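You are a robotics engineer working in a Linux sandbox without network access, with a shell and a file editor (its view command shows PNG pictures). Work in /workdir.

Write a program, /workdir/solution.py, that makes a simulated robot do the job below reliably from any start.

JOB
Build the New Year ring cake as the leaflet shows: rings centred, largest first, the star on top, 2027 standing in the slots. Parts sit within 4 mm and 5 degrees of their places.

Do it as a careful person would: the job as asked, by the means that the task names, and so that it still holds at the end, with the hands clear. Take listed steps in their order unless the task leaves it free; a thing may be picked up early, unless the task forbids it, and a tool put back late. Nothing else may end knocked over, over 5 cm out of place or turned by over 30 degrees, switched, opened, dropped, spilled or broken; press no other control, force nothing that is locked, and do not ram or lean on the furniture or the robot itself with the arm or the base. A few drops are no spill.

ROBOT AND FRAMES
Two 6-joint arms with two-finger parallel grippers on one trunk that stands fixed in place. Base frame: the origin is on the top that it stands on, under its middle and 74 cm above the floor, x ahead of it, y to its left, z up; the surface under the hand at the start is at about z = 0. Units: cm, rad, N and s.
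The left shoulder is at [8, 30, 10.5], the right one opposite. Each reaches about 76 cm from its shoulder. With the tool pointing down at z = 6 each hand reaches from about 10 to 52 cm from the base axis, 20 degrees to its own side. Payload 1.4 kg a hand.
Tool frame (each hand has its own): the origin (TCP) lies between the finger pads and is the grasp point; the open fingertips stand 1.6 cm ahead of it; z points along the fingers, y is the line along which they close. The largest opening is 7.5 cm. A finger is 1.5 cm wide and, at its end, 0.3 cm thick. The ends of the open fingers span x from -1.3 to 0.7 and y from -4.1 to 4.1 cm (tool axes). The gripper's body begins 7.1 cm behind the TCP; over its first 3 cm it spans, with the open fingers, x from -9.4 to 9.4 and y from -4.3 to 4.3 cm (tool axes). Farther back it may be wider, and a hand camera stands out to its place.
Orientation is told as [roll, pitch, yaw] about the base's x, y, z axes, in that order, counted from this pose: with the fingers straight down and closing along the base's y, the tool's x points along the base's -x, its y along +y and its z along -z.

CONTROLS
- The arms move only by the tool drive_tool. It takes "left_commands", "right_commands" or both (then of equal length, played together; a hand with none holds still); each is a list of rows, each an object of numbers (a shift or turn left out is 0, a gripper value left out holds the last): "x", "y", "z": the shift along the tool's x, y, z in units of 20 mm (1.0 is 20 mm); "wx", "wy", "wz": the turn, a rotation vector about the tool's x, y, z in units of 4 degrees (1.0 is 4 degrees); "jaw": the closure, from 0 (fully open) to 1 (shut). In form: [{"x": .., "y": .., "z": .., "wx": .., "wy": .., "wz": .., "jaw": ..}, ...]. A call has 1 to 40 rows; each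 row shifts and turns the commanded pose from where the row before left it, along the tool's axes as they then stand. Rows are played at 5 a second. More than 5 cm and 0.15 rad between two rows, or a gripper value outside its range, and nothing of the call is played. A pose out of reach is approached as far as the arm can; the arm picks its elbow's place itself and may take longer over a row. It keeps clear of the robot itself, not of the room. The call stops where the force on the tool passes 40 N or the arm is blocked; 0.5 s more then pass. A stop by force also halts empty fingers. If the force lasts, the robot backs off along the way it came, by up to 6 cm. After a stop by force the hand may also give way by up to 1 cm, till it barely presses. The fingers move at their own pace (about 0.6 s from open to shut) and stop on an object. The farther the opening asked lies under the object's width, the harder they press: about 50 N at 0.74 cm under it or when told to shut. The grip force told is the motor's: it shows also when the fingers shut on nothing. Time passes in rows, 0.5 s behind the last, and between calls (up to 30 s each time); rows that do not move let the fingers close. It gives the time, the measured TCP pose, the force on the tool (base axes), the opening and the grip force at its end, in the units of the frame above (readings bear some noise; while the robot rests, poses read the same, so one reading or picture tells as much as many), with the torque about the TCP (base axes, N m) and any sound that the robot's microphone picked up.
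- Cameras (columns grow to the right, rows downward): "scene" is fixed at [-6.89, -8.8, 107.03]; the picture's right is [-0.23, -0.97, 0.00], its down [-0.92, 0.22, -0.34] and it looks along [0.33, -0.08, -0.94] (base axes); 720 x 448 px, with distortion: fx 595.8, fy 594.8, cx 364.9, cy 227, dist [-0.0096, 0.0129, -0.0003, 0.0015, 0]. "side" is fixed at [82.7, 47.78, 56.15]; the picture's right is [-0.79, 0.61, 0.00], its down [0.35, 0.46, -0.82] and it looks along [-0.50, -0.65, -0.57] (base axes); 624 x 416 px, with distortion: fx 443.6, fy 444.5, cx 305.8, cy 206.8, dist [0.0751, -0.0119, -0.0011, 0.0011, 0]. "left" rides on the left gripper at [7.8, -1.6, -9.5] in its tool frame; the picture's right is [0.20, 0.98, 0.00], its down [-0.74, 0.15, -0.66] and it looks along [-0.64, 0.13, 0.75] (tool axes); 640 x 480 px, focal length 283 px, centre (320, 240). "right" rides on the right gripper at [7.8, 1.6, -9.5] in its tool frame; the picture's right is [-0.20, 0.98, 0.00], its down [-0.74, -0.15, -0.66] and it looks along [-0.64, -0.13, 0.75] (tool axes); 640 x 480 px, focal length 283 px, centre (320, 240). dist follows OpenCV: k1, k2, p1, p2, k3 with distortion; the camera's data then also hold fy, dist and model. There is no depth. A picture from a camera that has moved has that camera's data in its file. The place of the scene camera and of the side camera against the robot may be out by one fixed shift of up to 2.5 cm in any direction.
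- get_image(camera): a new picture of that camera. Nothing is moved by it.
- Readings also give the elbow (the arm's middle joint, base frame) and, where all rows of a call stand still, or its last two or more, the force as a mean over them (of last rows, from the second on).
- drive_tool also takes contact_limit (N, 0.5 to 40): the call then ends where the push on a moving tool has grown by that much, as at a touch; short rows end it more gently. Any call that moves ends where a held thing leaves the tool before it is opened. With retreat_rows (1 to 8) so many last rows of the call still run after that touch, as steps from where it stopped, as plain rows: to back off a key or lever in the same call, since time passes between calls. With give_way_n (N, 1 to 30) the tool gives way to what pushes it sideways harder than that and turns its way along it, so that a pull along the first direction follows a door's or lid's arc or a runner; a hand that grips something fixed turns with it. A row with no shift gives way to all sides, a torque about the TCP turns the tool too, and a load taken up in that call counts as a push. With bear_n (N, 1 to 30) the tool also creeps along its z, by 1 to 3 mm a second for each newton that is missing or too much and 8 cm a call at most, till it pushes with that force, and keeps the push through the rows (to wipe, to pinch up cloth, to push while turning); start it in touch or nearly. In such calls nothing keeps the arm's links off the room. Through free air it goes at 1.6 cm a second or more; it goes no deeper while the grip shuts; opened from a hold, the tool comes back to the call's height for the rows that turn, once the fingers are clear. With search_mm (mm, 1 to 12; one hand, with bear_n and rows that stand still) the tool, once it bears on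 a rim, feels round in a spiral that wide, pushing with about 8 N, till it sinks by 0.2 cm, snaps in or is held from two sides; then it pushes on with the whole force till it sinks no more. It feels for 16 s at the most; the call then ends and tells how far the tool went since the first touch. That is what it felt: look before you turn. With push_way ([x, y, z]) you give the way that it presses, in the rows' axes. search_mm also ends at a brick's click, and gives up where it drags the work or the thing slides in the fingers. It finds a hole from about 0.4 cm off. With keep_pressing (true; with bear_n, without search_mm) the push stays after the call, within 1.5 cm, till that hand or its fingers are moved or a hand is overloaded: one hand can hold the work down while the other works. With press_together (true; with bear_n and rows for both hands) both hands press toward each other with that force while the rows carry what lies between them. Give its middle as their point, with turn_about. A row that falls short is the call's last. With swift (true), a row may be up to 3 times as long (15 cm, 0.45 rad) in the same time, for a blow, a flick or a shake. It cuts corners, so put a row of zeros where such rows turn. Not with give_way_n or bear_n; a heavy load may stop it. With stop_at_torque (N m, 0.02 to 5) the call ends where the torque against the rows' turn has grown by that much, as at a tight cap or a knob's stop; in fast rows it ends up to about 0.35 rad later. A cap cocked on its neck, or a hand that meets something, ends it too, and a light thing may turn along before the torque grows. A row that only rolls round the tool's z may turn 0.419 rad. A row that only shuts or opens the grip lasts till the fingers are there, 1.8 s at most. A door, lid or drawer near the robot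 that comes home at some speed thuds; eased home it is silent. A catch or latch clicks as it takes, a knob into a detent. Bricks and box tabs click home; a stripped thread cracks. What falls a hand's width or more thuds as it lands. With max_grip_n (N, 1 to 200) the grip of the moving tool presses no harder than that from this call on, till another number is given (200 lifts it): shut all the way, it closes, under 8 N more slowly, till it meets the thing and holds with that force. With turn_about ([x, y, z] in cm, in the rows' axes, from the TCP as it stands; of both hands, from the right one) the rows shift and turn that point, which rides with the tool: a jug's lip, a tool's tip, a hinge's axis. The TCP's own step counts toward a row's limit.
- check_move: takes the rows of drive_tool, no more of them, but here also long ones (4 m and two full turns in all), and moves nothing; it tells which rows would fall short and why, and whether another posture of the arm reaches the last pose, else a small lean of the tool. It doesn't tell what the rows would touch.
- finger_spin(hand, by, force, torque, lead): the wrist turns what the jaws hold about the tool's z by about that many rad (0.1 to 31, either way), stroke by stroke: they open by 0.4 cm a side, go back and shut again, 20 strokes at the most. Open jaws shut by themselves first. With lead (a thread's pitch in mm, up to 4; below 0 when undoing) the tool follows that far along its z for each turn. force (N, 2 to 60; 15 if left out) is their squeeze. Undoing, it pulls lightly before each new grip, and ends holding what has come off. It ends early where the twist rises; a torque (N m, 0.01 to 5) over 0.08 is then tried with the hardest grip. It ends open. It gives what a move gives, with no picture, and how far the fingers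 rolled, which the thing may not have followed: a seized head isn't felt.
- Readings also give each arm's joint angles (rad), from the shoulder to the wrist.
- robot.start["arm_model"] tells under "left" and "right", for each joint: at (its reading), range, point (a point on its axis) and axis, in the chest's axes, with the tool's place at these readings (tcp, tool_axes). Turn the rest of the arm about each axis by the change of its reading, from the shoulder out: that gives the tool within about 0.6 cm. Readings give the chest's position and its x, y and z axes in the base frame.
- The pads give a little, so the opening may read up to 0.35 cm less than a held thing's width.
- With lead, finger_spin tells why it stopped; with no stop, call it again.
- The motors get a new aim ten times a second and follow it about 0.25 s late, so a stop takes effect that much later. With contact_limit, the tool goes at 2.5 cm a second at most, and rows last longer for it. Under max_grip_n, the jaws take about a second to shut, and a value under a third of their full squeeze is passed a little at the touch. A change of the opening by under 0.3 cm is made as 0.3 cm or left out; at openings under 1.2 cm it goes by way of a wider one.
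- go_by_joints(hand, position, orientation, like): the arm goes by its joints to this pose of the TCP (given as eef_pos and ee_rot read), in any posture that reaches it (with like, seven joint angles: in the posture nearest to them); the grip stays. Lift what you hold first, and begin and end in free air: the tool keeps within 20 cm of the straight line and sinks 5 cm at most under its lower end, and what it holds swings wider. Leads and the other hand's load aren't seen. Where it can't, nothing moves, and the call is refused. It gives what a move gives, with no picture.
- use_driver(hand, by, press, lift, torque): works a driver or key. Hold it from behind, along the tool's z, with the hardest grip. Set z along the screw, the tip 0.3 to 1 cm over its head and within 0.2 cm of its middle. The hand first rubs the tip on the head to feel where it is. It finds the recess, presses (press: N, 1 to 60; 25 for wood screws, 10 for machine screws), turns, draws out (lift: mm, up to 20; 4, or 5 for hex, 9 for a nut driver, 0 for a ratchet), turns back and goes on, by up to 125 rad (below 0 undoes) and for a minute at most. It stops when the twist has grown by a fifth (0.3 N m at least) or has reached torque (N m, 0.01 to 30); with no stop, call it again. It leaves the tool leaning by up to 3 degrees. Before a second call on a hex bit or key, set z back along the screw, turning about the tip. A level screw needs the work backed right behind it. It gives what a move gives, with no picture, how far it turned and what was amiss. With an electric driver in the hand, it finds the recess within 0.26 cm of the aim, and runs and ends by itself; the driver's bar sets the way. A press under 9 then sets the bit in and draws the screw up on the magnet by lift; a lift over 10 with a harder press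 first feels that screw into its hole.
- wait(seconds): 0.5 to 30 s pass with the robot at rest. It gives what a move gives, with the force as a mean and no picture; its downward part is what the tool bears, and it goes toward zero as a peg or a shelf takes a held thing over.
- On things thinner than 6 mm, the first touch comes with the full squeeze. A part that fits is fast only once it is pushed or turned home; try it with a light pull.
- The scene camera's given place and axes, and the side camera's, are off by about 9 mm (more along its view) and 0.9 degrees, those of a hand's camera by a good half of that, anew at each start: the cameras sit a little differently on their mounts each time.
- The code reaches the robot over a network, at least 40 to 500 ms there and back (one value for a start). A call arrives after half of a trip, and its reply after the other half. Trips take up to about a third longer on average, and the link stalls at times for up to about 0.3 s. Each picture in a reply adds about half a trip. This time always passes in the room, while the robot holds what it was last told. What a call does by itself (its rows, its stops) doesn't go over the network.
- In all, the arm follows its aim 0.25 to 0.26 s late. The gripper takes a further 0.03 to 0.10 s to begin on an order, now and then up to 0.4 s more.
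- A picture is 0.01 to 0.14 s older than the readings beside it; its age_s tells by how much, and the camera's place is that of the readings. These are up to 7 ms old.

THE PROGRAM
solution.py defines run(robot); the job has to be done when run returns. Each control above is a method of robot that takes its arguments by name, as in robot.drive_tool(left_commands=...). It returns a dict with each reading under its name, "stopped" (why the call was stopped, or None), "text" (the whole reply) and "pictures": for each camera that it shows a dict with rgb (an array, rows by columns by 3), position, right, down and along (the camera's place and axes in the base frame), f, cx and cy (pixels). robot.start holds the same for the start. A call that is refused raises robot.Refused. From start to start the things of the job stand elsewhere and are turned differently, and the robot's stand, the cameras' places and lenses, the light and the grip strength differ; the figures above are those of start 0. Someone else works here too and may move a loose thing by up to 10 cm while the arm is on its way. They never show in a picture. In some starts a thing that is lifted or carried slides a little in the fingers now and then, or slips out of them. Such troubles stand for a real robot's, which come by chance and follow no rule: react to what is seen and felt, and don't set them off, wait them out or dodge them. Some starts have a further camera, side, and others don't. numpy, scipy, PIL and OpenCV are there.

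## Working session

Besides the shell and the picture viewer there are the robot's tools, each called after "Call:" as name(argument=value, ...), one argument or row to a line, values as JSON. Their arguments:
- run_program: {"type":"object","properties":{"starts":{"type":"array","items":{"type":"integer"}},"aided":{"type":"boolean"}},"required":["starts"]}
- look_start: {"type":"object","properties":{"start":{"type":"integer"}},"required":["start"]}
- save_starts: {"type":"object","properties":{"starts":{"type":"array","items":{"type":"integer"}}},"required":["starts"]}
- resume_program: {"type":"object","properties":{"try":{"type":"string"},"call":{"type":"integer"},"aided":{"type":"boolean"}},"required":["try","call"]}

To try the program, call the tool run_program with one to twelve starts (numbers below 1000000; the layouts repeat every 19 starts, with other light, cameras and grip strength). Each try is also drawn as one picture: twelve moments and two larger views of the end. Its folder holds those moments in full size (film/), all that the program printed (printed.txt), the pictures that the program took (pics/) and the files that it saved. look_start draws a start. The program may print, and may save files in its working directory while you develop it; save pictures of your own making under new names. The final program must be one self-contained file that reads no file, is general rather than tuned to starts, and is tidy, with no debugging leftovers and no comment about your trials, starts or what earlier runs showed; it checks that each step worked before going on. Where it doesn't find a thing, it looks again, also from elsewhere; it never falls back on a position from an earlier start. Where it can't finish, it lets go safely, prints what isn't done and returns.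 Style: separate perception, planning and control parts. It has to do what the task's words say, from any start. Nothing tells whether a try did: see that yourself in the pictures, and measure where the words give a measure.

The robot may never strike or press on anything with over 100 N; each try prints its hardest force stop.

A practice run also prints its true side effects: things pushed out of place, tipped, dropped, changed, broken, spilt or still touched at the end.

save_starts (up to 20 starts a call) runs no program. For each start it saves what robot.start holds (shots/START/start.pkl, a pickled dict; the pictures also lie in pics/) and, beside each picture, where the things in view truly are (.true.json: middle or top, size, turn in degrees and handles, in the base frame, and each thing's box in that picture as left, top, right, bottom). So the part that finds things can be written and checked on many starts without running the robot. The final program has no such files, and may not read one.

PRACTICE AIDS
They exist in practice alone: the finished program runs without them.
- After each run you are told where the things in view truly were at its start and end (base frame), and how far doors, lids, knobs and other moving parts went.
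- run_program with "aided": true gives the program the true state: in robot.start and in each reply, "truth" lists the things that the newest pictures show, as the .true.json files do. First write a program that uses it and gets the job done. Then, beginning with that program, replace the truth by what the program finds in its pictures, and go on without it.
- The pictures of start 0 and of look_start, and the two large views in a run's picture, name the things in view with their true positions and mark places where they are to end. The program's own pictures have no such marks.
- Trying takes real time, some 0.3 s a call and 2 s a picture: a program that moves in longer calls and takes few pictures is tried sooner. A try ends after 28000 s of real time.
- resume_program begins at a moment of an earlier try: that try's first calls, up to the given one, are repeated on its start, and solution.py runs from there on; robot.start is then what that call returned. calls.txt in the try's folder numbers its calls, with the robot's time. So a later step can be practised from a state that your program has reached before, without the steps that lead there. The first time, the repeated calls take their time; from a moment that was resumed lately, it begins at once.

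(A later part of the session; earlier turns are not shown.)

```bash
cd /workdir; cat src/60_plan.py
```

```text
# ======================================================================================
# Planning
# ======================================================================================

CLUTTER_TOP = 2.0
RIM_TOP = 1.5
RIM_BELT = (1.4, 4.6)
UNSEEN_PARTS_TOP = 7.5
NEIGHBOURS_TOP = 14.0
POLE = (0.0, 0.0, 5.0, 200.0)
PARKED_ARM_RADIUS = 7.0
HOME_GROUND = np.array([(-15, 65, 0), (-15, -65, 0), (30, 45, 0), (30, -45, 0)])
REGRASP_COST = 8.0
NUDGE = 1.0


def region_around(point_lists):
    return ConvexHull(np.vstack(point_lists)[:, :2]).equations


def outside(region, points):
    return (points[..., :2] @ region[:, :2].T + region[:, 2]).max(-1)


def hand_spheres(side, opening):
    """Spheres (x, y, z, radius) in the tool frame that enclose the hand but for its tips."""
    half = opening / 2
    finger = [(0.0, half + 0.3, -1.0, 0.7), (-2.3, half, -1.2, 0.5), (-4.7, half, -3.8, 0.5),
              (0.0, half + 1.0, -3.5, 0.9), (0.0, half + 1.8, -5.8, 1.0),
              (-6.4, half + 0.3, -4.9, 0.6), (-8.0, half + 1.0, -6.2, 1.2)]
    fingers = [(x, sign * y, z, radius) for x, y, z, radius in finger for sign in (-1, 1)]
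    body = [(x, y, -7.2, 1.7) for x in (-7.8, -4.4, -1.0) for y in (-3.3, 0.0, 3.3)]
    camera = [(*apply(nominal_mount(side), (x, 0, -1.1)), 1.8) for x in (-1.1, 1.1)]
    wrist = [(3.5, 0, -10.5, 1.7), (-4.4, 0, -12.0, 4.0), (-4.4, 0, -17.0, 4.5)]
    return np.array(fingers + body + camera + wrist)


@dataclass
class Surroundings:
    """What the hand keeps clear of: upright columns (x, y, radius, top), the low clutter
    outside the patch where the job's things stand, and the tall clutter outside the reserve.
    The fingertips, which reach in between the parts, keep clear of their spheres, and of
    the belt round each tray's rings in which its rim runs."""

    columns: np.ndarray
    spheres: np.ndarray
    floor: float
    patch: np.ndarray
    reserve: np.ndarray
    trays: list

    def clearance(self, centres, radii):
        x, y, radius, top = self.columns.T
        aside = np.hypot(centres[..., :1] - x, centres[..., 1:2] - y) - radius
        above = centres[..., 2:] - top
        apart = np.where((aside > 0) & (above > 0), np.hypot(aside, above), np.maximum(aside, above))
        floor = self.floor + np.minimum(1.2 * radii, CLUTTER_TOP)
        return (np.minimum(apart.min(-1), centres[..., 2] - floor) - radii).min(-1)

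    def sunk(self, spheres):
        """How far these spheres have to rise till they are over all that is beside them."""
        x, y, radius, top = self.columns.T
        beside = np.hypot(spheres[:, :1] - x, spheres[:, 1:2] - y) < radius + spheres[:, 3:]
        return np.where(beside, top - spheres[:, 2:3] + spheres[:, 3:], 0).max()

    def fingertip_clearance(self, tools, opening):
        tips = apply(tools, [(0.0, sign * (opening / 2 + 0.15), 1.3) for sign in (-1, 1)])
        near = self.spheres[length(self.spheres[:, :3] - tips.reshape(-1, 3).mean(0)) < 14]
        apart = length(tips[..., None, :] - near[:, :3]) - near[:, 3] - 0.45
        clearance = apart.min(-1, initial=np.inf)
        for tray in self.trays:
            out = outside(tray, tips)
            rim = np.max([RIM_BELT[0] - out, out - RIM_BELT[1], tips[..., 2] - RIM_TOP], 0)
            clearance = np.minimum(clearance, rim)
        return clearance.min(-1)

    def overhang(self, centres, radii):
        """How far the hand stands out into space where unknown things may be."""
        height = centres[..., 2]
        near, far = (outside(region, centres) + radii - 0.2 * height
                     for region in (self.patch, self.reserve))
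        return np.maximum(np.minimum(near, NEIGHBOURS_TOP + radii - height), far).max(-1)


class Table:
    """What is known of the board, the parts and the ground that they stand on."""

    def __init__(self, feet):
        self.feet = feet
        self.board = None
        self.rings = [Ring(level) for level in range(RING_COUNT)]
        self.star = Star()
        self.figures = [Figure(digit, slot) for slot, digit in enumerate(YEAR)]
        self.parts = [*self.rings, self.star, *self.figures]
        self.ground = [apply(foot, 8 * circle(8)) for foot in feet]
        self.trays = []
        self.in_doubt = False

    def known(self):
        return [part for part in self.parts if not part.lost]

    def others(self, part):
        return [other for other in self.known() if other is not part]

    def map_ground(self):
        """Takes the ground under the board and under the parts found so far as known."""
        self.ground.append(apply(self.board, np.stack(grid((-14, 14), (-13, 13), (0,)), -1)))
        self.ground += [origin(part.pose) + (part.radius + 2) * circle(12)
                        for part in self.known()]

    def batches(self):
        """The rings to either side of the board, where each lot lies on its own tray."""
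        batches = ([ring for ring in self.rings if not self.over_board(ring.pose)
                    and side * apply(inverse(self.board), origin(ring.pose))[1] > 0]
                   for side in (-1, 1))
        return [rings for rings in batches if rings]

    def map_trays(self):
        self.trays = [region_around([origin(ring.pose) + ring.radius * circle(12)
                                     for ring in rings]) for rings in self.batches()]

    def stack(self):
        """The rings on the board, from the lowest up."""
        return sorted((part for part in self.on_board() if isinstance(part, Ring)),
                      key=lambda ring: ring.pose[2, 3])

    def toppings(self):
        """The other parts on the board, with their poses."""
        return [(part, part.pose) for part in self.on_board() if not isinstance(part, Ring)]

    def stack_height(self, pose):
        """The exact height of a ring at this pose if it lies level in the stack, or None."""
        level = round((pose[2, 3] - DISC_TOP) / RING_HEIGHT)
        aside = length((origin(pose) - origin(self.rings[0].goal(self.board)))[:2])
        stacked = level >= 0 and aside < 2.5 and tilt_of(pose) < 0.06
        return DISC_TOP + level * RING_HEIGHT if stacked else None

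    def over_board(self, pose):
        return (np.abs(apply(inverse(self.board), origin(pose))[:2]) < BOARD_HALF).all()

    def on_board(self):
        return [part for part in self.known() if self.over_board(part.pose)]

    def left_on_board(self):
        """The parts on the board, and the lost ones that were last seen resting there."""
        return [part for part in self.parts if part.pose is not None and self.over_board(part.pose)
                and not (part.lost and part.pose[2, 3] < BOARD_TOP)]

    def above(self, part):
        """The parts that are stacked higher than this one."""
        ways = {other: apply(other.pose, other.centre) - apply(part.pose, part.centre)
                for other in self.others(part)}
        return [other for other, way in ways.items() if way[2] > 0.6 and length(way[:2]) < 2.5]

    def room(self, without=None, moved=None):
        poses = {part: part.pose for part in self.parts
                 if part.pose is not None and part is not without} | (moved or {})
        columns = [column for part, pose in poses.items() for column in part.columns(pose)]
        columns += [POLE] + [(*origin(foot)[:2], 3.5, 9.0) for foot in self.feet]
        spheres = np.vstack([np.zeros((0, 4))] + [part.body(pose) for part, pose in poses.items()])
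        unseen = any(part.pose is None for part in self.parts)
        return Surroundings(np.array(columns), spheres, unseen * (UNSEEN_PARTS_TOP - CLUTTER_TOP),
                            region_around(self.ground), region_around(self.ground + [HOME_GROUND]),
                            self.trays)

    def covering(self, part, pose, above):
        """The other parts that lie on this one, or would if it had this pose."""
        def covers(other):
            apart = other.body(other.pose)[:, None] - part.body(pose) * (1, 1, 1, -1)
            near = length(apart[..., :2]) < apart[..., 3] - 0.3
            return near.any() and apart[..., 2][near].mean() > above

        return list(filter(covers, self.others(part)))

    def next_to_move(self, part):
        """The part itself, or what has to be cleared away before it can go to its place."""
        blocking = (self.covering(part, part.pose, 0.6)
                    + self.covering(part, part.goal(self.board), -0.6))
        for _ in self.parts:
            if blocking:
                part = max(blocking, key=lambda other: other.body(other.pose)[:, 2].mean())
                blocking = self.covering(part, part.pose, 0.6)
        return part

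    def search_spots(self, middle, radius):
        """Where a part may rest near this place: on the ground or on top of the rings."""
        spots = spots_about(np.r_[middle[:2], 0.6], radius, 0.45)
        for top in self.stack()[-1:]:
            if length((origin(top.pose) - middle)[:2]) < radius + 4:
                spots = np.vstack([spots] + [spots_about(origin(top.pose) + up * UP, top.radius, 0.35)
                                             for up in (-2.2, -0.8, 0.6, RING_HEIGHT)])
        return spots

    def stops(self, part, stance=np.eye(4)):
        """Poses in which the part can be put down for a while: on the trays, or at the
        place from which it was taken."""
        spots = origin(self.board) + np.stack(grid(span(40, 3), span(54, 3), (TRAY_TOP,)), -1)
        on_tray = np.any([outside(tray, spots) < -part.radius for tray in self.trays], 0)
        x, y, radius, _ = self.room(part).columns.T
        apart = (np.hypot(spots[:, :1] - x, spots[:, 1:2] - y) - radius).min(1)
        spots = spots[on_tray & (apart > part.radius + 1.5)]
        spots = spots[::1 + len(spots) // 20]
        stops = (shift(*spots.T)[:, None] @ headings(12, stance)).reshape(-1, 4, 4)
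        if part.home is not None and tilt_of(stance) < 0.2:
            if all(part.gap(part.home, other) > 0.2 for other in self.others(part)):
                stops = np.concatenate([stops, part.home @ part.sides])
        return stops


def room_for(arm, joints, room, opening, load=None):
    """The clearance of the arm in these postures, and its overhang."""
    frames = [arm.calibration.base() @ frame for frame in link_frames(np.nan_to_num(joints))]
    spheres = hand_spheres(arm.side, opening)
    if load is not None:
        spheres = np.vstack([spheres, load])
    forearm = np.stack([origin(frames[3]), (origin(frames[2]) + origin(frames[3])) / 2], -2)
    centres = np.concatenate([apply(frames[6], spheres[:, :3]), forearm], -2)
    radii = np.r_[spheres[:, 3], 5.0, 4.0]
    beside = length(centres[..., :2] - origin(arm.foot)[:2] * (1, -1)) - PARKED_ARM_RADIUS - radii
    return (np.minimum(room.clearance(centres, radii), beside.min(-1)),
            room.overhang(centres, radii))


def own_clearance(arm, joints):
    return self_clearance(arm.calibration.readings(np.nan_to_num(joints))) - 0.4


def posture_cost(arm, tools, room, opening):
    """How awkward it is for the arm to hold these tool poses; infinite where it cannot."""
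    joints = arm.solve(tools)
    margin = joint_margin(arm.calibration.readings(joints))
    cost = np.full(margin.shape, np.inf)
    usable = margin > 0.02
    joints, margin = joints[usable], margin[usable]
    clearance, overhang = room_for(arm, joints, room, opening)
    own = own_clearance(arm, joints)
    spare_reach = (UPPER_ARM + FOREARM) * (1 - np.cos((joints[:, 2] - FOREARM_CRANK) / 2))
    cost[usable] = (4 * np.maximum(0.25 - margin, 0) + 0.15 * joints[:, 5] ** 2
                    + np.maximum(2.5 - spare_reach, 0) ** 2
                    + 0.5 * (joints[:, 4] - np.pi / 2) ** 2
                    + np.maximum(2.0 - clearance, 0) ** 2 / 2 + 10 * np.maximum(0.5 - clearance, 0)
                    + np.maximum(1.0 - own, 0)
                    + np.maximum(overhang - 1.0, 0) / 2
                    + np.where((clearance < -0.3) | (own < 0) | (overhang > 7.0), np.inf, 0))
    return cost


def lifted(tools, height):
    return shift(z=height) @ tools


def standing_back(arm, tool, room, opening):
    """A pose behind a lifted tool pose, for a wider view, as far as the arm has room."""
    back, up = grid(np.arange(0.0, 5.1, 1.0), (0.0, 1.0, 2.0))
    tools = shift(z=up) @ tool @ shift(z=-back)
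    return tools[(posture_cost(arm, tools, room, opening) - 0.5 * back + 0.1 * up).argmin()]


def handling_cost(arm, part, poses, grip, room, grasps=None):
    """For each way to hold the part and each pose of it, the cost to take it or set it down."""
    grasps = (grip.poses if grasps is None else grasps)[:, None]
    tools = poses @ grasps
    stages = [(tools, grip.opening), (tools, grip.width), (lifted(tools, part.lift), grip.opening)]
    if part.swing:
        stages += [(lifted(part.swung(poses, share) @ grasps, height), grip.width)
                   for share, height in ((0.5, 0.0), (1.0, part.lift))]
    cost = np.max([posture_cost(arm, stage, room, opening) for stage, opening in stages], 0)
    return cost + 4 * tilt_of(tools @ FINGERS_DOWN) ** 2


@dataclass
class Transfer:
    """How an arm moves a part: as if turned by stance, with the tool at grasp, to the goal."""

    arm: "Arm"
    grip: Grip
    grasp: np.ndarray
    stance: np.ndarray
    goal: np.ndarray
    cost: float


def taking_cost(arm, part, starts, grip, room):
    """As handling_cost, with the room for the fingertips and the picks that failed before."""
    picks = starts @ grip.poses[:, None]
    cost = (handling_cost(arm, part, starts, grip, room)
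            + 20 * np.maximum(0.3 - room.fingertip_clearance(picks, grip.opening), 0))
    for failed in part.failed_picks:
        cost += 2.5 * np.exp(-(extent(to_step(inverse(failed) @ picks)) / 6) ** 2)
    return cost


def plan_transfer(arms, part, goals, room, extra=0.0):
    """The cheapest way to bring the part to one of the goals, each with its extra cost."""
    def wrist_rolls(poses):
        return np.nan_to_num(arm.solve(poses @ grip.poses[:, None]))[..., 5]

    plans = []
    nearby = (length(origin(goals) - origin(part.pose)) < NUDGE) * isinstance(part, Ring)
    for arm, grip in itertools.product(arms, part.usable_grips()):
        put = handling_cost(arm, part, goals, grip, room) + extra + grip.cost + arm.handicap
        for tip in grip.play:
            if any(plan.cost < put.min() + 4 * abs(tip) for plan in plans):
                continue
            stances, wide = part.sides @ turn("y", tip), grip.widened(tip)
            starts = part.pose @ stances
            take = (taking_cost(arm, part, starts, wide, room) + 4 * abs(tip)
                    + 8 * np.maximum(tilt_of(starts) - tilt_of(part.pose), 0))
            turning = ((0.05 + 50 * nearby) * wrap(yaw_of(starts)[:, None] - yaw_of(goals)) ** 2
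                       + part.swing * (wrist_rolls(starts)[..., None]
                                       - wrist_rolls(goals)[:, None]) ** 2)
            cost = take[..., None] + put[:, None] + turning
            grasp, start, goal = np.unravel_index(cost.argmin(), cost.shape)
            plans.append(Transfer(arm, wide, grip.poses[grasp], stances[start], goals[goal],
                                  cost.min()))
    return min(plans, key=lambda plan: plan.cost)


def plan_move(arms, table, part, aside=False):
    """The next transfer: to the goal, or to a stop from which other grasps lead there.

    A part that has fallen over may first have to be laid where there is room to stand it up.
    """
    room, goal = table.room(part), part.goal(table.board)
    goals = goal @ part.symmetries
    barred = np.inf if aside else 0.0
    direct = plan_transfer(arms, part, goals, room, barred)
    if direct.cost < REGRASP_COST:
        return direct
    stages = [(table.stops(part), part.grips)]
    if part.lying and isinstance(part, Star) and not aside:
        stages.append((goal @ headings(24, np.eye(4)), part.grips))
    if part.lying:
        stages.append((table.stops(part, part.laid_down()), part.usable_grips()))
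    count, extra = len(goals), np.zeros(len(goals))
    for stops, grips in [stage for stage in stages if len(stage[0])]:
        onward = np.min([(handling_cost(arm, part, stops, grip, room) + grip.cost + arm.handicap
                          + (handling_cost(arm, part, goals, grip, room) + extra).min(1)[:, None])
                         .min(0) for arm, grip in itertools.product(arms, grips)], 0)
        goals = np.concatenate([goals, stops])
        extra = np.r_[extra, np.minimum(onward, 60.0) + REGRASP_COST]
    extra[:count] = barred
    return plan_transfer(arms, part, goals, room, extra)


def plan_figures(arms, table):
    """The figures, each with a slot for its digit, in the order that is easiest to place."""
    def goal(figure, slot):
        return shift(*apply(table.board, (0, SLOT_SIDEWAYS[slot] - SLOT_SIDEWAYS[figure.slot], 0))
                     - origin(table.board)) @ figure.goal(table.board)

    @cache
    def cost(figure, slot, done):
        room = table.room(figure, {other: goal(other, place) for other, place in done})
        return min(plan_transfer(arms, figure, goal(figure, slot)[None], room).cost, 25.0)

    sharings = [list(zip(table.figures, slots)) for slots in itertools.permutations(range(4))
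                if all(YEAR[slot] == figure.digit for figure, slot in zip(table.figures, slots))]
    orders = [order for pairs in sharings for order in itertools.permutations(pairs)]
    return min(orders, key=lambda order: sum(cost(*pair, frozenset(order[:index]))
                                             for index, pair in enumerate(order)))


def plan_view(arm, target, eyes, room, front=None):
    """The cost and the posture for a clear, slanting view of the target, unlike those from
    the given eyes; from the direction front, if that is given."""
    tools = aiming(arm, target, *grid((19.0, 23.0, 28.0, 34.0), span(3.0, 0.25),
                                      np.arange(-0.6, 0.65, 0.15), span(0.6, 0.3)))
    rays = origin(tools @ arm.calibration.mount()) - target
    sight = room.clearance(target + rays[:, None] * np.linspace(0.35, 0.9, 6)[:, None], 0.0)
    ways = unit(rays)
    askew = np.arccos(ways[:, 2]) - 0.55 if front is None else length(ways - unit(front))
    cost = (posture_cost(arm, tools, room, FULL_OPENING) + 3 * arm.handicap + 15 * askew ** 2
            + 0.15 * length(rays) + 2 * np.maximum(2.0 - sight, 0)
            + sum(8 * np.exp(-(length(ways - unit(eye - target)) / 0.5) ** 2) for eye in eyes))
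    joints = arm.solve(tools)
    usable = np.isfinite(cost)
    cost[usable] += 3 * np.maximum(4.0 - room_for(arm, joints[usable], room, FULL_OPENING)[0], 0)
    return cost.min(), joints[cost.argmin()]


def peaks(spots, scores, count):
    """The best few spots that lie well apart."""
    for _ in range(count):
        best = spots[scores.argmax()]
        scores = np.where(length(spots - best) < 8.0, -np.inf, scores)
        yield best


def raised(arm, joints, height):
    """A posture with the tool at this height, leaning out and drawn in only as needed."""
    tool = forward(joints)
    if tool[2, 3] >= height:
        return joints
    lean, inward = grid(np.arange(0, 0.9, 0.1), np.arange(-6.0, 22.0, 2.0))
    plane = upright(tool[0, 3], tool[1, 3], tool[2, 3], joints[0])
    postures = backward(plane @ shift(-inward, 0, height - tool[2, 3]) @ turn("y", -lean)
                        @ inverse(plane) @ tool)
    cost = np.where(joint_margin(postures) > 0.06, 20 * lean + np.abs(inward), np.inf)
    return postures[cost.argmin()] if np.isfinite(cost.min()) else joints


def plan_route(arm, goal, room, opening, load=None):
    """The corners of a short joint-space route that keeps well clear of everything.

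    Routes over the top are tried first; the best is varied at random while it is too close.
    """
    def rate(vias):
        corners = np.insert(vias, (0, 2), (start, goal), axis=1)
        joints = np.linspace(corners[:, :-1], corners[:, 1:], 16, axis=2).reshape(len(vias), -1, 6)
        steps = length(np.diff(origin(forward(joints)), axis=1, prepend=0.0))
        way = np.cumsum(steps, 1) - steps[:, :1]
        clearance, overhang = room_for(arm, joints, room, opening, load)
        wanted = np.minimum(clearance[:, :1] + 0.3 * way,
                            clearance[:, -1:] + 0.3 * (way[:, -1:] - way))
        lack = (np.minimum(wanted, 3.5) - clearance).max(1)
        allowed = max(overhang[0, 0], overhang[0, -1], 1.0)
        return lack, (way[:, -1] + 5 * length(np.diff(corners, axis=1)).sum(1) + 60 * lack
                      + 100 * np.maximum(-own_clearance(arm, joints).min(1), 0)
                      + 1000 * np.maximum(0.04 - joint_margin(vias).min(1), 0)
                      + 10 * np.maximum(overhang.max(1) - allowed, 0))

    start, random = arm.joints, np.random.default_rng(0)
    vias = [np.linspace(start, goal, 4)[1:3]]
    for height in range(8, 37, 4):
        first, second = raised(arm, start, height), raised(arm, goal, height)
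        vias += [(first, (first + goal) / 2), ((start + second) / 2, second), (first, second)]
    vias = np.array(vias)
    for spread in (0.4, 0.3, 0.2, 0.2, 0.1, 0.0):
        lack, cost = rate(vias)
        best = vias[np.argsort(cost)[:4]]
        if lack[cost.argmin()] < 0.8:
            break
        vias = np.concatenate([best, np.repeat(best, 25, 0) + random.normal(0, spread, (100, 2, 6))])
    if lack[cost.argmin()] > 2.5:
        raise Trouble(f"there is no way through for the {arm.side} arm")
    return [*best[0], goal]


def aiming(arm, target, distance, yaw, pitch, roll=0.0, pixel=(0.0, -100.0)):
    """Tool poses whose camera has the target at this distance and offset from its centre."""
    tools = turn("z", yaw) @ turn("y", pitch) @ turn("x", roll) @ FINGERS_DOWN
    mount = arm.calibration.mount()
    ray = mount[:3, :3] @ unit(np.array([*pixel, 283.0]))
    offset = origin(mount) + np.multiply.outer(distance, ray)
    tools[..., :3, 3] = target - (tools[..., :3, :3] @ offset[..., None])[..., 0]
    return tools


def plan_calibration(arm, board, room, count):
    """Postures, as unlike as may be, that all have the board in view from a safe height."""
    tools = aiming(arm, origin(board), *grid((23.0, 28.0, 34.0, 40.0), span(2.4, 0.4),
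                                             (-0.7, -0.45, -0.2, 0.05), (-0.3, 0.0, 0.3)))
    joints = arm.solve(tools)
    joints = joints[(joint_margin(joints) > 0.1) & (np.abs(joints[:, 5]) < 1.7)]
    clearance, overhang = room_for(arm, joints, room, FULL_OPENING)
    joints = joints[(clearance > 4.0) & (overhang < 0.0) & (own_clearance(arm, joints) > 2.0)]
    if len(joints) < count:
        return list(joints)
    scaled = joints * (1.0, 1.5, 1.5, 1.5, 1.5, 0.7)
    chosen = [length(scaled - np.median(scaled, 0)).argmin()]
    while len(chosen) < count:
        chosen.append(length(scaled[:, None] - scaled[chosen]).min(1).argmax())
    return sorted(joints[chosen], key=lambda posture: posture[5])
```

```bash
cd /workdir; cat src/30_parts.py src/48_parts_seen.py
```

```text
# ======================================================================================
# Models: the cake
# ======================================================================================

BOARD_HALF = (12.5, 11.0)
BOARD_TOP = 1.0
DISC_RADIUS = 8.7
DISC_AHEAD = 2.5
DISC_TOP = 1.2
SLOT_AHEAD = -10.25
SLOT_SIDEWAYS = (7.52, 2.51, -2.51, -7.52)
SLOT_FLOOR = 1.2
RAIL_TOP = 1.9
TRAY_TOP = 0.4
RACK_FLOOR = 0.8
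RING_COUNT = 10
RING_WALL = 1.5
RING_HEIGHT = 1.4
LEVEL_LEVER = 3.8
PEG_LENGTH = 1.0
YEAR = "2027"


def headings(count, *poses):
    """The poses, each turned to so many directions."""
    turns = turn("z", np.linspace(-np.pi, np.pi, count, endpoint=False))
    return np.concatenate([turns @ pose for pose in poses])


def on_a_ring(pose):
    return pose[2, 3] > DISC_TOP + RING_HEIGHT / 2 and tilt_of(pose) < 0.2


@dataclass
class Grip:
    """A way to hold a part. The fingers close level on the pinch, along its y.

    play lists the angles by which they may tip the part as they close.
    """

    pinch: np.ndarray
    width: float
    opening: float
    below: float
    pitches: np.ndarray
    cost: float = 0.0
    play: tuple = (0.0,)

    @property
    def flat(self):
        """Whether the pads lie on the two faces of a plate."""
        return self.width < 1.0

    def widened(self, tip):
        """The grip, open enough to pass over a part that it will tip by this angle."""
        return replace(self, opening=self.opening + 2 * abs(np.sin(tip)) * self.pinch[2, 3])

    @cached_property
    def poses(self):
        """Tool poses in the part's frame whose fingers end so far below the pinch."""
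        corners = np.array([FINGER[name] for name in ("knee", "nail", "tip", "heel", "back")])
        poses = []
        for leaning in turn("y", self.pitches) @ FINGERS_DOWN:
            x, _, z = apply(leaning, corners).T
            lowest = z.argmin()
            edges = [np.interp(z[lowest] + self.below, z[side], x[side])
                     for side in (np.s_[lowest::-1], np.s_[lowest:])]
            poses.append(shift(-np.mean(edges), 0, -z[lowest] - self.below) @ leaning)
        return np.concatenate([self.pinch @ turn("z", yaw) @ poses for yaw in (0.0, np.pi)])


class Part:
    """A part of the cake. Its frame lies under its middle, with z up and x away from its face.

    level_stances lists the ways in which it may stand, stances those in which it may be found
    after a fall, symmetries the turns that leave it as it is, and sides those of them from
    which it may be taken.
    """

    symmetries = np.eye(4)[None]
    lift = 2.5
    squeeze = 12.0
    squash = 1.0
    swing = 0.0
    aim = 0.3
    shallowest = 0.3

    def __init__(self, name):
        self.name = name
        self.pose = None
        self.home = None
        self.sides = self.symmetries
        self.lost = True
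        self.failed_picks = []
        self.moves = 0
        self.nudges = 0
        self.searches = 0

    @property
    def lying(self):
        return tilt_of(self.pose) > 0.6

    @property
    def roll(self):
        """Which side of the part is up as it lies, as a turn from its face."""
        return np.arctan2(self.pose[2, 1], -self.pose[2, 0])

    def usable_grips(self):
        return [self.lying_grip()] if self.lying else self.grips

    def grip_from_above(self, point, across, width, below):
        """A grip at this point of the part as it lies, closing along the given line."""
        pinch = shift(*point)
        ahead = unit(np.cross(across, self.pose[2, :3]))
        pinch[:3, :3] = np.transpose([ahead, across, np.cross(ahead, across)])
        return Grip(pinch, width, width + 1.5, below, span(0.8, 0.05))

    def body(self, pose):
        """Spheres (x, y, z, radius) that enclose the part."""
        return np.c_[apply(pose, self.spheres[:, :3]), self.spheres[:, 3]]

    def distance(self, pose, other):
        """How unlike two poses of the part are: in cm, with a turn counted by its reach."""
        steps = to_step(inverse(pose @ self.symmetries) @ other)
        return (length(apply(pose, self.centre) - apply(other, self.centre))
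                + self.radius * length(steps[:, 3:]).min())

    def gap(self, pose, other):
        """How far the part, at this pose, would be from the other, as seen from above."""
        apart = self.body(pose)[:, None] - other.body(other.pose) * (1, 1, 1, -1)
        return (length(apart[..., :2]) - apart[..., 3]).min()

    def clashes(self, pose, other):
        """Whether the part, at this pose, would be in the same space as the other."""
        apart = length(self.body(pose)[:, None, :3] - other.body(other.pose)[:, :3])
        return (apart.min(1) < 1.0).mean() > 0.3

    def columns(self, pose):
        """Upright columns (x, y, radius, top) that enclose the part."""
        return [(x, y, radius, z + radius) for x, y, z, radius in self.body(pose)]

    def offset(self, board):
        """How far the part is from its place: sideways, upward and by its turn."""
        steps = to_step(inverse(self.goal(board) @ self.symmetries) @ self.pose)
        aside = length(apply(self.pose, self.centre) - apply(self.goal(board), self.centre)
                       - steps[0, 2] * UP)
        return aside, abs(steps[0, 2]), length(steps[:, 3:]).min()


class Ring(Part):
    """A soft ring. It bears so little squeeze that a large one, held by its wall, would sag
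    out of the fingers; so that is swung up about its far side and carried hanging.

    The wall is made of straight lengths, and bears the squeeze best where two of them meet.
    Where it is tightly curved it is frail, and is not taken again without good need.
    """

    symmetries = headings(24, np.eye(4))
    level_stances = np.eye(4)[None]
    centre = RING_HEIGHT / 2 * UP
    squash = 0.88
    aim = 0.27
    lying = False

    def __init__(self, level):
        self.level = level
        self.radius = 8.0 - 0.6 * level
        super().__init__(f"the {2 * self.radius:.1f} cm ring")
        self.middle = self.radius - RING_WALL / 2
        self.waves = 26 - 2 * level
        by_wall = 2 * self.radius > FULL_OPENING - 1.0
        self.lever = self.middle if by_wall else 0.0
        self.sides = headings(16 if level < 6 else 12, np.eye(4)) if by_wall else self.symmetries
        self.swing = min(np.arccos(LEVEL_LEVER ** 2 / max(self.lever, LEVEL_LEVER) ** 2), 1.15)
        self.squeeze = 5.0 if self.swing else 3.5
        if by_wall and not self.swing:
            self.squeeze, self.aim, self.shallowest = 3.0, 0.31, 0.42
        crest = circle(int(6 * self.middle)) * self.middle + self.centre
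        self.spheres = np.c_[crest, np.full(len(crest), 0.8)]
        self.stances = np.concatenate([self.level_stances] + [
            headings(int(5 + 4.5 * rise), shift(z=rise) @ turn("x", np.arcsin(rise / self.radius)))
            for rise in self.radius * np.sin([0.2, 0.4, 0.6, 0.8, 1.0])])
        width, opening = (RING_WALL, 2.92) if by_wall else (2 * self.radius, FULL_OPENING)
        self.grips, self.shallow_grips = (
            [Grip(shift(0, -self.lever, 0.6), width, opening, below, np.arange(-0.7, 0.25, 0.1))]
            for below in (0.45, 0.25))

    def goal(self, board):
        return board @ shift(DISC_AHEAD, 0, DISC_TOP + self.level * RING_HEIGHT)

    def usable_grips(self):
        return self.shallow_grips if on_a_ring(self.pose) else self.grips

    def far_side(self, squash):
        return (self.middle + self.lever) * squash - self.lever

    def swung(self, poses, shares, squash=squash):
        """The poses, swung by these shares of the way to where the ring hangs."""
        pivot = shift(0, self.far_side(squash) + 0.4, 0.15)
        left = np.maximum(self.swing + np.arcsin(poses[..., 2, 1]), 0)
        return poses @ pivot @ turn("x", -left * shares) @ inverse(pivot)

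    def columns(self, pose):
        x, y, z = origin(pose)
        return [(x, y, self.radius, z + RING_HEIGHT + self.radius * np.sin(tilt_of(pose)))]

    def offset(self, board):
        return *super().offset(board)[:2], tilt_of(self.pose)


class Star(Part):
    symmetries = headings(2, np.eye(4))
    bed = shift(z=1.4) @ turn("y", 1.75) @ shift(z=-3.0)
    level_stances = headings(20, np.eye(4))
    stances = headings(20, np.eye(4), *bed @ turn("z", np.arange(4) * np.pi / 4))
    spheres = np.array([(0, 0, 0.9, 0.9), (0, 0, 1.7, 1.5), (0, 0, 4.6, 2.3)])
    centre = 3.4 * UP
    radius = 2.3
    seat_depth = PEG_LENGTH
    grips = [Grip(shift(z=5.3), 4.3, 6.4, 1.0, np.arange(-1.0, 0.65, 0.1)),
             Grip(upright(0, 0, 4.7, np.pi / 2), 0.7, 3.0, 1.1, np.arange(-0.8, 0.65, 0.1), 1.0)]

    def __init__(self):
        super().__init__("the star")

    def laid_down(self):
        """The star as it would lie on a level surface, with the same side up as now."""
        return self.bed @ turn("z", self.roll)

    def lying_grip(self):
        return self.grip_from_above(2.0 * UP, unit(np.cross(UP, self.pose[2, :3])), 3.4, 0.6)

    def goal(self, board):
        return board @ shift(DISC_AHEAD, 0, DISC_TOP + RING_COUNT * RING_HEIGHT - PEG_LENGTH)


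class Figure(Part):
    spheres = np.array([(0, y, z, 0.7) for y in (-1.2, 0, 1.2) for z in (0.7, 3.0, 5.3)])
    bed = shift(z=0.4) @ turn("y", np.pi / 2) @ shift(z=-2.9)
    level_stances = headings(24, np.eye(4))
    stances = headings(24, np.eye(4), *[
        shift(z=height) @ turn(axis, sign * tilt) @ shift(z=-2.9) for sign in (-1, 1)
        for axis, tilt, height in (("y", 0.45, 2.7), ("y", 0.9, 1.9), ("y", 1.25, 1.0),
                                   ("y", 1.57, 0.6), ("y", 1.9, 1.0), ("x", 1.65, 2.2))])
    centre = 2.9 * UP
    radius = 1.8
    lift = 1.7
    seat_depth = RAIL_TOP - SLOT_FLOOR
    # For each digit: the height of its widest place, the middle of that and the width.
    WIDEST = {"0": (3.8, 0.0, 3.3), "2": (4.35, 0.06, 3.15), "7": (5.4, 0.0, 3.38)}

    def __init__(self, digit, slot):
        super().__init__(f"a figure {digit}")
        self.digit = digit
        self.slot = slot
        height, middle, width = self.WIDEST[digit]
        pitches = np.arange(-0.8, 0.65, 0.1)
        self.grips = [Grip(upright(0, 0, 5.35, np.pi / 2), 0.8, 2.6, 0.95, pitches,
                           play=(0.0, 0.1, -0.1, 0.2, -0.2, 0.3, -0.3, 0.42, -0.42)),
                      Grip(shift(0, middle, height), width, width + 1.3, 0.9, pitches, 1.5)]

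    def laid_down(self):
        quarters = round(self.roll / (np.pi / 2))
        return shift(z=1.3 * (quarters % 2)) @ self.bed @ turn("z", quarters * np.pi / 2)

    def lying_grip(self):
        height, middle, width = self.WIDEST[self.digit]
        if abs(np.tan(self.roll)) < 1:
            return self.grip_from_above((0, middle, height), np.eye(3)[1], width, 0.5)
        return self.grip_from_above((0, np.sign(self.roll) * 1.2, height), np.eye(3)[0], 0.8, 0.9)

    def goal(self, board):
        return board @ shift(SLOT_AHEAD, SLOT_SIDEWAYS[self.slot], SLOT_FLOOR)
# ======================================================================================
# Perception: parts at rest and in the hand
# ======================================================================================


@cache
def model_of(part, in_holder=False):
    if isinstance(part, Ring):
        return RingModel(part)
    if isinstance(part, Star):
        return SolidModel(star_pieces(), PEG_LENGTH * in_holder)
    return SolidModel(figure_pieces(part.digit), 0.75 * in_holder)


def hide_part(view, part, pose, border=2):
    if isinstance(part, Ring):
        pieces = [turned((part.radius, 0.0), (part.radius, RING_HEIGHT))]
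    else:
        pieces = model_of(part).pieces
    for corners in pieces:
        view.hide(apply(pose, corners), border)


def measure_resting(view, part, guess, doubt, tilt=0.02):
    """The fit of a part that stands within doubt (cm) and tilt of the guess."""
    model = model_of(part, tilt_of(guess) < 0.5)
    if not isinstance(part, Ring):
        foot = shift(*origin(guess))
        spread = np.array([doubt, doubt, 0.06 + 4 * tilt, tilt, tilt, 0.03 + doubt / 10])
        return model.seek(view, lambda values: foot @ from_step(values) @ inverse(foot) @ guess,
                          spread)
    spread = np.array([doubt, doubt, 0.15 + 5 * tilt, tilt, tilt, 1.0])
    fit = model.seek(view, lambda values: guess @ from_step(values * (1, 1, 1, 1, 1, 0))
                     @ turn("z", values[..., 5]), spread)
    fit.pose = fit.pose @ turn("z", -fit.values[5])
    return fit


def measure_heading(view, rings, usual):
    """Which way the rings on one tray face. Each one's icing tells that up to a wave."""
    yaws = usual + span(np.pi / 2, 0.005)
    votes = 0.3 * np.cos(4 * (yaws - usual))
    for ring in rings:
        fit = measure_resting(view, ring, ring.pose, 1.0)
        votes += fit.sound * np.cos(ring.waves * (yaws - yaw_of(ring.pose) - fit.values[5]))
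    return yaws[votes.argmax()]


def measure_stacked(view, ring, guess, doubt):
    """The fit of a ring that lies level in the stack, within doubt (cm) of the guess."""
    start = guess @ shift(z=-0.1)
    fit = model_of(ring).seek(view, lambda values: start @ upright(*np.moveaxis(values, -1, 0)),
                              np.array([doubt, doubt, 0.04, 1.0]))
    fit.pose = guess @ shift(*fit.values[:2])
    return fit


def measure_in_views(views, part, doubt):
    """The mean pose of a part on the board, from the views that show it well; or None.
    Steep views count most, and the part's former place counts too if it agrees with them."""
    if isinstance(part, Ring) and tilt_of(part.pose) < 0.06:
        fits = [measure_stacked(view, part, part.pose, doubt) for view in views]
    else:
        fits = [measure_resting(view, part, part.pose, doubt) for view in views]
        leaning = [measure_resting(view, part, part.pose, doubt, 0.15) for view in views]
        merits = [evidence(views, part, fit.pose).sum() if fit.sound else -np.inf
                  for fit in fits + leaning]
        if max(merits[len(fits):]) > 1.2 * max(0, *merits[:len(fits)]) + 10:
            return straightened((fits + leaning)[np.argmax(merits)].pose)
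    weights = [fit.sound * unit(view.eye - origin(fit.pose))[2] ** 4
               for fit, view in zip(fits, views)]
    if not any(weights):
        return None
    best = fits[np.argmax([fit.support * weight for fit, weight in zip(fits, weights)])].pose
    ways = origin(np.array([part.pose] + [fit.pose for fit in fits])) - origin(best)
    weights = np.r_[0.12, weights] * (length(ways) < 0.5)
    return straightened(shift(*np.average(ways, 0, weights)) @ best)


def board_error(view, board, stack, hiding):
    """What takes the board to where the view has it, or None. hiding lists parts and poses."""
    view = view.moved()
    for part, pose in hiding:
        hide_part(view, part, pose)
    fit = measure_board(view, board, len(stack), 0.15, 0.005)
    return fit.pose @ inverse(board) if fit.share > 0.7 and fit.count > 25 else None


def fixed_view(picture, correction=np.eye(4)):
    pose = shift(*picture["position"])
    pose[:3, :3] = Rotation.from_matrix(
        np.transpose([picture[axis] for axis in ("right", "down", "along")])).as_matrix()
    return View(picture, correction @ pose)


def unlike(part, poses, scores, count):
    """The best few poses that differ well from each other."""
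    chosen = []
    for pose in poses[np.argsort(-scores)]:
        if all(part.distance(pose, other) > 1.0 for other in chosen):
            chosen.append(pose)
        if len(chosen) == count:
            break
    return chosen


def likely_poses(view, part, spots):
    """The poses, of the part's stances at these spots, that stand out most in one view."""
    model, poses, scores = model_of(part), [], []
    spots = spots[view.shows(view.pixels(spots + part.centre))]
    if not len(spots):
        return []
    for stance in part.stances if part.pose is not None else part.level_stances:
        outline = model.outline(apply(inverse(stance), view.eye - spots.mean(0)))
        tried = shift(*spots.T) @ stance
        poses.append(tried[np.argsort(-model.score(view, outline.thinned(32), tried, True))[:40]])
        scores.append(model.score(view, outline.thinned(150), poses[-1], True))
    return unlike(part, np.concatenate(poses), np.concatenate(scores), 20)


def spot_ring(view, ring, spots):
    """For each spot, on what share of its round a level ring of this size stands out there."""
    def standing_out(places, count):
        inner, crest, outer = (
            view.nearest(view.dough, view.pixels(places[:, None] + ring.centre + circle(count) * radius))
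            for radius in (ring.radius - 2.1, ring.middle - 0.1, ring.radius + 0.6))
        return np.clip((crest - np.maximum(inner, outer)) / 0.4, 0, 1).mean(1)

    scores = standing_out(spots, 10)
    best = np.argsort(-scores)[:300]
    return np.bincount(best, standing_out(spots[best], 60), len(spots))


def spot_solids(view, spots):
    """For each spot, how much it stands out from all about it as pale or as chocolate."""
    def standing_out(image, height):
        places = spots + height * UP
        pixels = view.pixels(places)
        about = view.nearest(image, view.pixels(places[:, None] + 2.7 * circle(16)))
        middle = view.nearest(blurred(image, 1.2), pixels)
        return (middle - about.mean(1) - 1.5 * about.std(1)) * view.shows(pixels)

    return np.maximum(standing_out(view.blue, 4.0), standing_out(view.cocoa, 1.0))


def evidence(views, part, pose):
    """In each view, by how many points the outline is borne out more than it is not."""
    model, spread = model_of(part, tilt_of(pose) < 0.2), [0.2] * 3 + [0.02] * 3
    fits = [fit_outline(view, model, around(pose), spread, (5, 3, 2)) for view in views]
    return np.array([fit.count * (1 - 0.5 / max(fit.share, 0.1)) for fit in fits])


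def candidates(views, part, spots):
    """Poses that stand out in one of the last two views, moved to where all views agree."""
    def refined(lead):
        def place(values):
            return lead @ shift(*part.centre) @ from_step(values) @ shift(*-part.centre)

        return place(search(views, model, place, np.repeat([0.25, 0.12], 3))[0])

    model, poses, scores = model_of(part), [], []
    for view in views[-2:]:
        for lead in likely_poses(view, part, spots):
            ray = unit(apply(lead, part.centre) - view.eye)
            poses.append(shift(*np.outer(np.roll(span(2.4, 0.15), 17), ray).T) @ lead)
            scores.append(joint_score(views, model, poses[-1], roughly=True))
    leads = unlike(part, np.concatenate(poses), np.concatenate(scores), 5) if poses else []
    return [refined(lead) for lead in leads]


def recognise(views, parts, spots):
    """The parts and poses near the spots that two views at least bear out and none belies,
    the surest first."""
    found = []
    for part in parts:
        for pose in candidates(views, part, spots):
            support = np.sort(evidence(views, part, pose))
            if support[-2] > 20 and support[0] > -10 and part.body(pose)[:, 2].min() > -0.7:
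                found.append((support.sum(), part, pose))
    return [entry[1:] for entry in sorted(found, key=lambda entry: -entry[0])]


def straightened(pose):
    """The pose without a tilt that is too slight to be told from the errors of measuring."""
    return levelled(pose, pose[2, 3]) if tilt_of(pose) < 0.06 else pose


class Held:
    """Follows a part in the fingers from picture to picture.

    Its values are a step from the planned pinch, a soft part's squash, the direction of
    that, and the turn of a ring's icing. Drift and slip tell by how much they may change,
    and wrench by what factor the search widens when the part is not found within that.
    One picture hardly shows how far off a slim part is, so for that the first and the third
    of these count across and along the camera's ray.
    """

    RING = np.array([[0.05, 0.05, 0.1, 0.04, 0.015, 0.03, 0.02, 0.05, 0.02],
                     [0.45, 0.08, 0.3, 0.06, 0.1, 0.05, 0.05, 0.1, 1.0]])
    BY_EDGES = np.array([[0.08, 0.04, 0.025, 0.015, 0.02, 0.02, 1e-4, 1e-4, 1e-4],
                         [0.45, 0.05, 0.06, 0.06, 0.08, 0.05, 1e-4, 1e-4, 1e-4]])
    BY_FACES = np.array([[0.08, 0.06, 0.025, 0.015, 0.01, 0.008, 1e-4, 1e-4, 1e-4],
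                         [0.45, 0.06, 0.06, 0.015, 0.02, 0.008, 1e-4, 1e-4, 1e-4]])
    WRENCH = np.array([1.3, 1.2, 1.5, 3.0, 2.0, 2.0, 1.5, 1.0, 1.0])
    ALONG_PADS = np.array([1, 0, 1, 0, 1, 0, 1, 1, 1])

    def __init__(self, part, grip, planned, reached):
        self.part = part
        self.pinch = grip.pinch
        self.planned = inverse(planned) @ grip.pinch
        step = to_step(inverse(self.planned) @ inverse(reached) @ grip.pinch)
        self.values = np.r_[step, part.squash, 0.0, 0.0] * self.ALONG_PADS
        self.axes = np.eye(len(self.values))
        self.seen = False
        self.soft, self.flat = isinstance(part, Ring), grip.flat
        self.drift, self.slip = (self.RING if self.soft else
                                 self.BY_FACES if self.flat else self.BY_EDGES)

    @property
    def squash(self):
        return self.values[6]

    @property
    def grasp(self):
        """The tool's pose on the part as that will lie when it is let go."""
        return self.pinch @ inverse(self.planned @ from_step(self.values[:6]))

    @property
    def flat_grasp(self):
        """The same, for a part that a level surface has turned back out of its sag."""
        return self.pinch @ inverse(self.planned @ upright(*self.values[[0, 1, 2, 5]]))

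    def shape(self, values):
        squash = np.tile(np.eye(4), values.shape[:-1] + (1, 1))
        squash[..., 1, 1] = values[..., 6]
        squash = turn("z", values[..., 7]) @ squash @ turn("z", -values[..., 7])
        return (self.planned @ from_step(values[..., :6]) @ squash @ inverse(self.pinch)
                @ turn("z", values[..., 8]))

    def slid(self, view, model, place):
        """Fits that start from slides along the pads: the best one for each height or pitch."""
        outline = outline_in(view, model, place(0 * self.values))
        second, values = (2, span(0.5, 0.25)) if self.soft else (4, span(0.16, 0.08))
        for value in () if len(outline.points) < 9 else (0.0,) if self.flat else values:
            slides = np.zeros((25, len(self.values)))
            slides[:, 0], slides[:, second] = np.linspace(-1.2, 1.2, 25), value
            lead = slides[model.score(view, outline, place(slides)).argmax()]
            fit = fit_outline(view, model, lambda change: place(lead + change),
                              np.minimum(2 * self.drift, self.slip), (4, 3, 2, 2))
            fit.values = fit.values + lead
            yield fit

    def update(self, view, tool, may_jump=True):
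        """Measures the part anew; returns the share of its outline that the view bears out."""
        def place(change):
            return tool @ self.shape(self.values + change @ self.axes)

        if self.flat:
            self.values = self.values * self.ALONG_PADS
        if not self.soft:
            ray = view.eye - apply(tool @ self.shape(self.values), self.part.centre)
            x, _, z = ray @ (tool @ self.planned)[:3, :3]
            self.axes[:3, :3] = turn("y", -np.arctan2(x, z))[:3, :3]
        model = model_of(self.part)
        fit = fit_outline(view, model, place, self.drift, (5, 3, 2))
        if may_jump:
            jumped = best_of([model.seek(view, place, self.slip), *self.slid(view, model, place)])
            gain = 1.03 if self.soft else 1.1
            fit = jumped if jumped.support > gain * fit.support + 3 or not self.seen else fit
        if fit.share < 0.6:
            wrenched = model.seek(view, place, self.WRENCH * self.slip)
            if wrenched.share > 0.65 and wrenched.support > 1.3 * fit.support:
                fit = wrenched
        if fit.share > 0.5:
            self.values, self.seen = self.values + fit.values @ self.axes, True
        return fit.share

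    def sink(self, tool, depth):
        """Takes the part to be so much lower than was thought, along the camera's ray."""
        rise = ((tool @ self.planned)[:3, :3] @ self.axes[2, :3])[2]
        self.values = self.values - self.axes[2] * depth / max(rise, 0.5)
```

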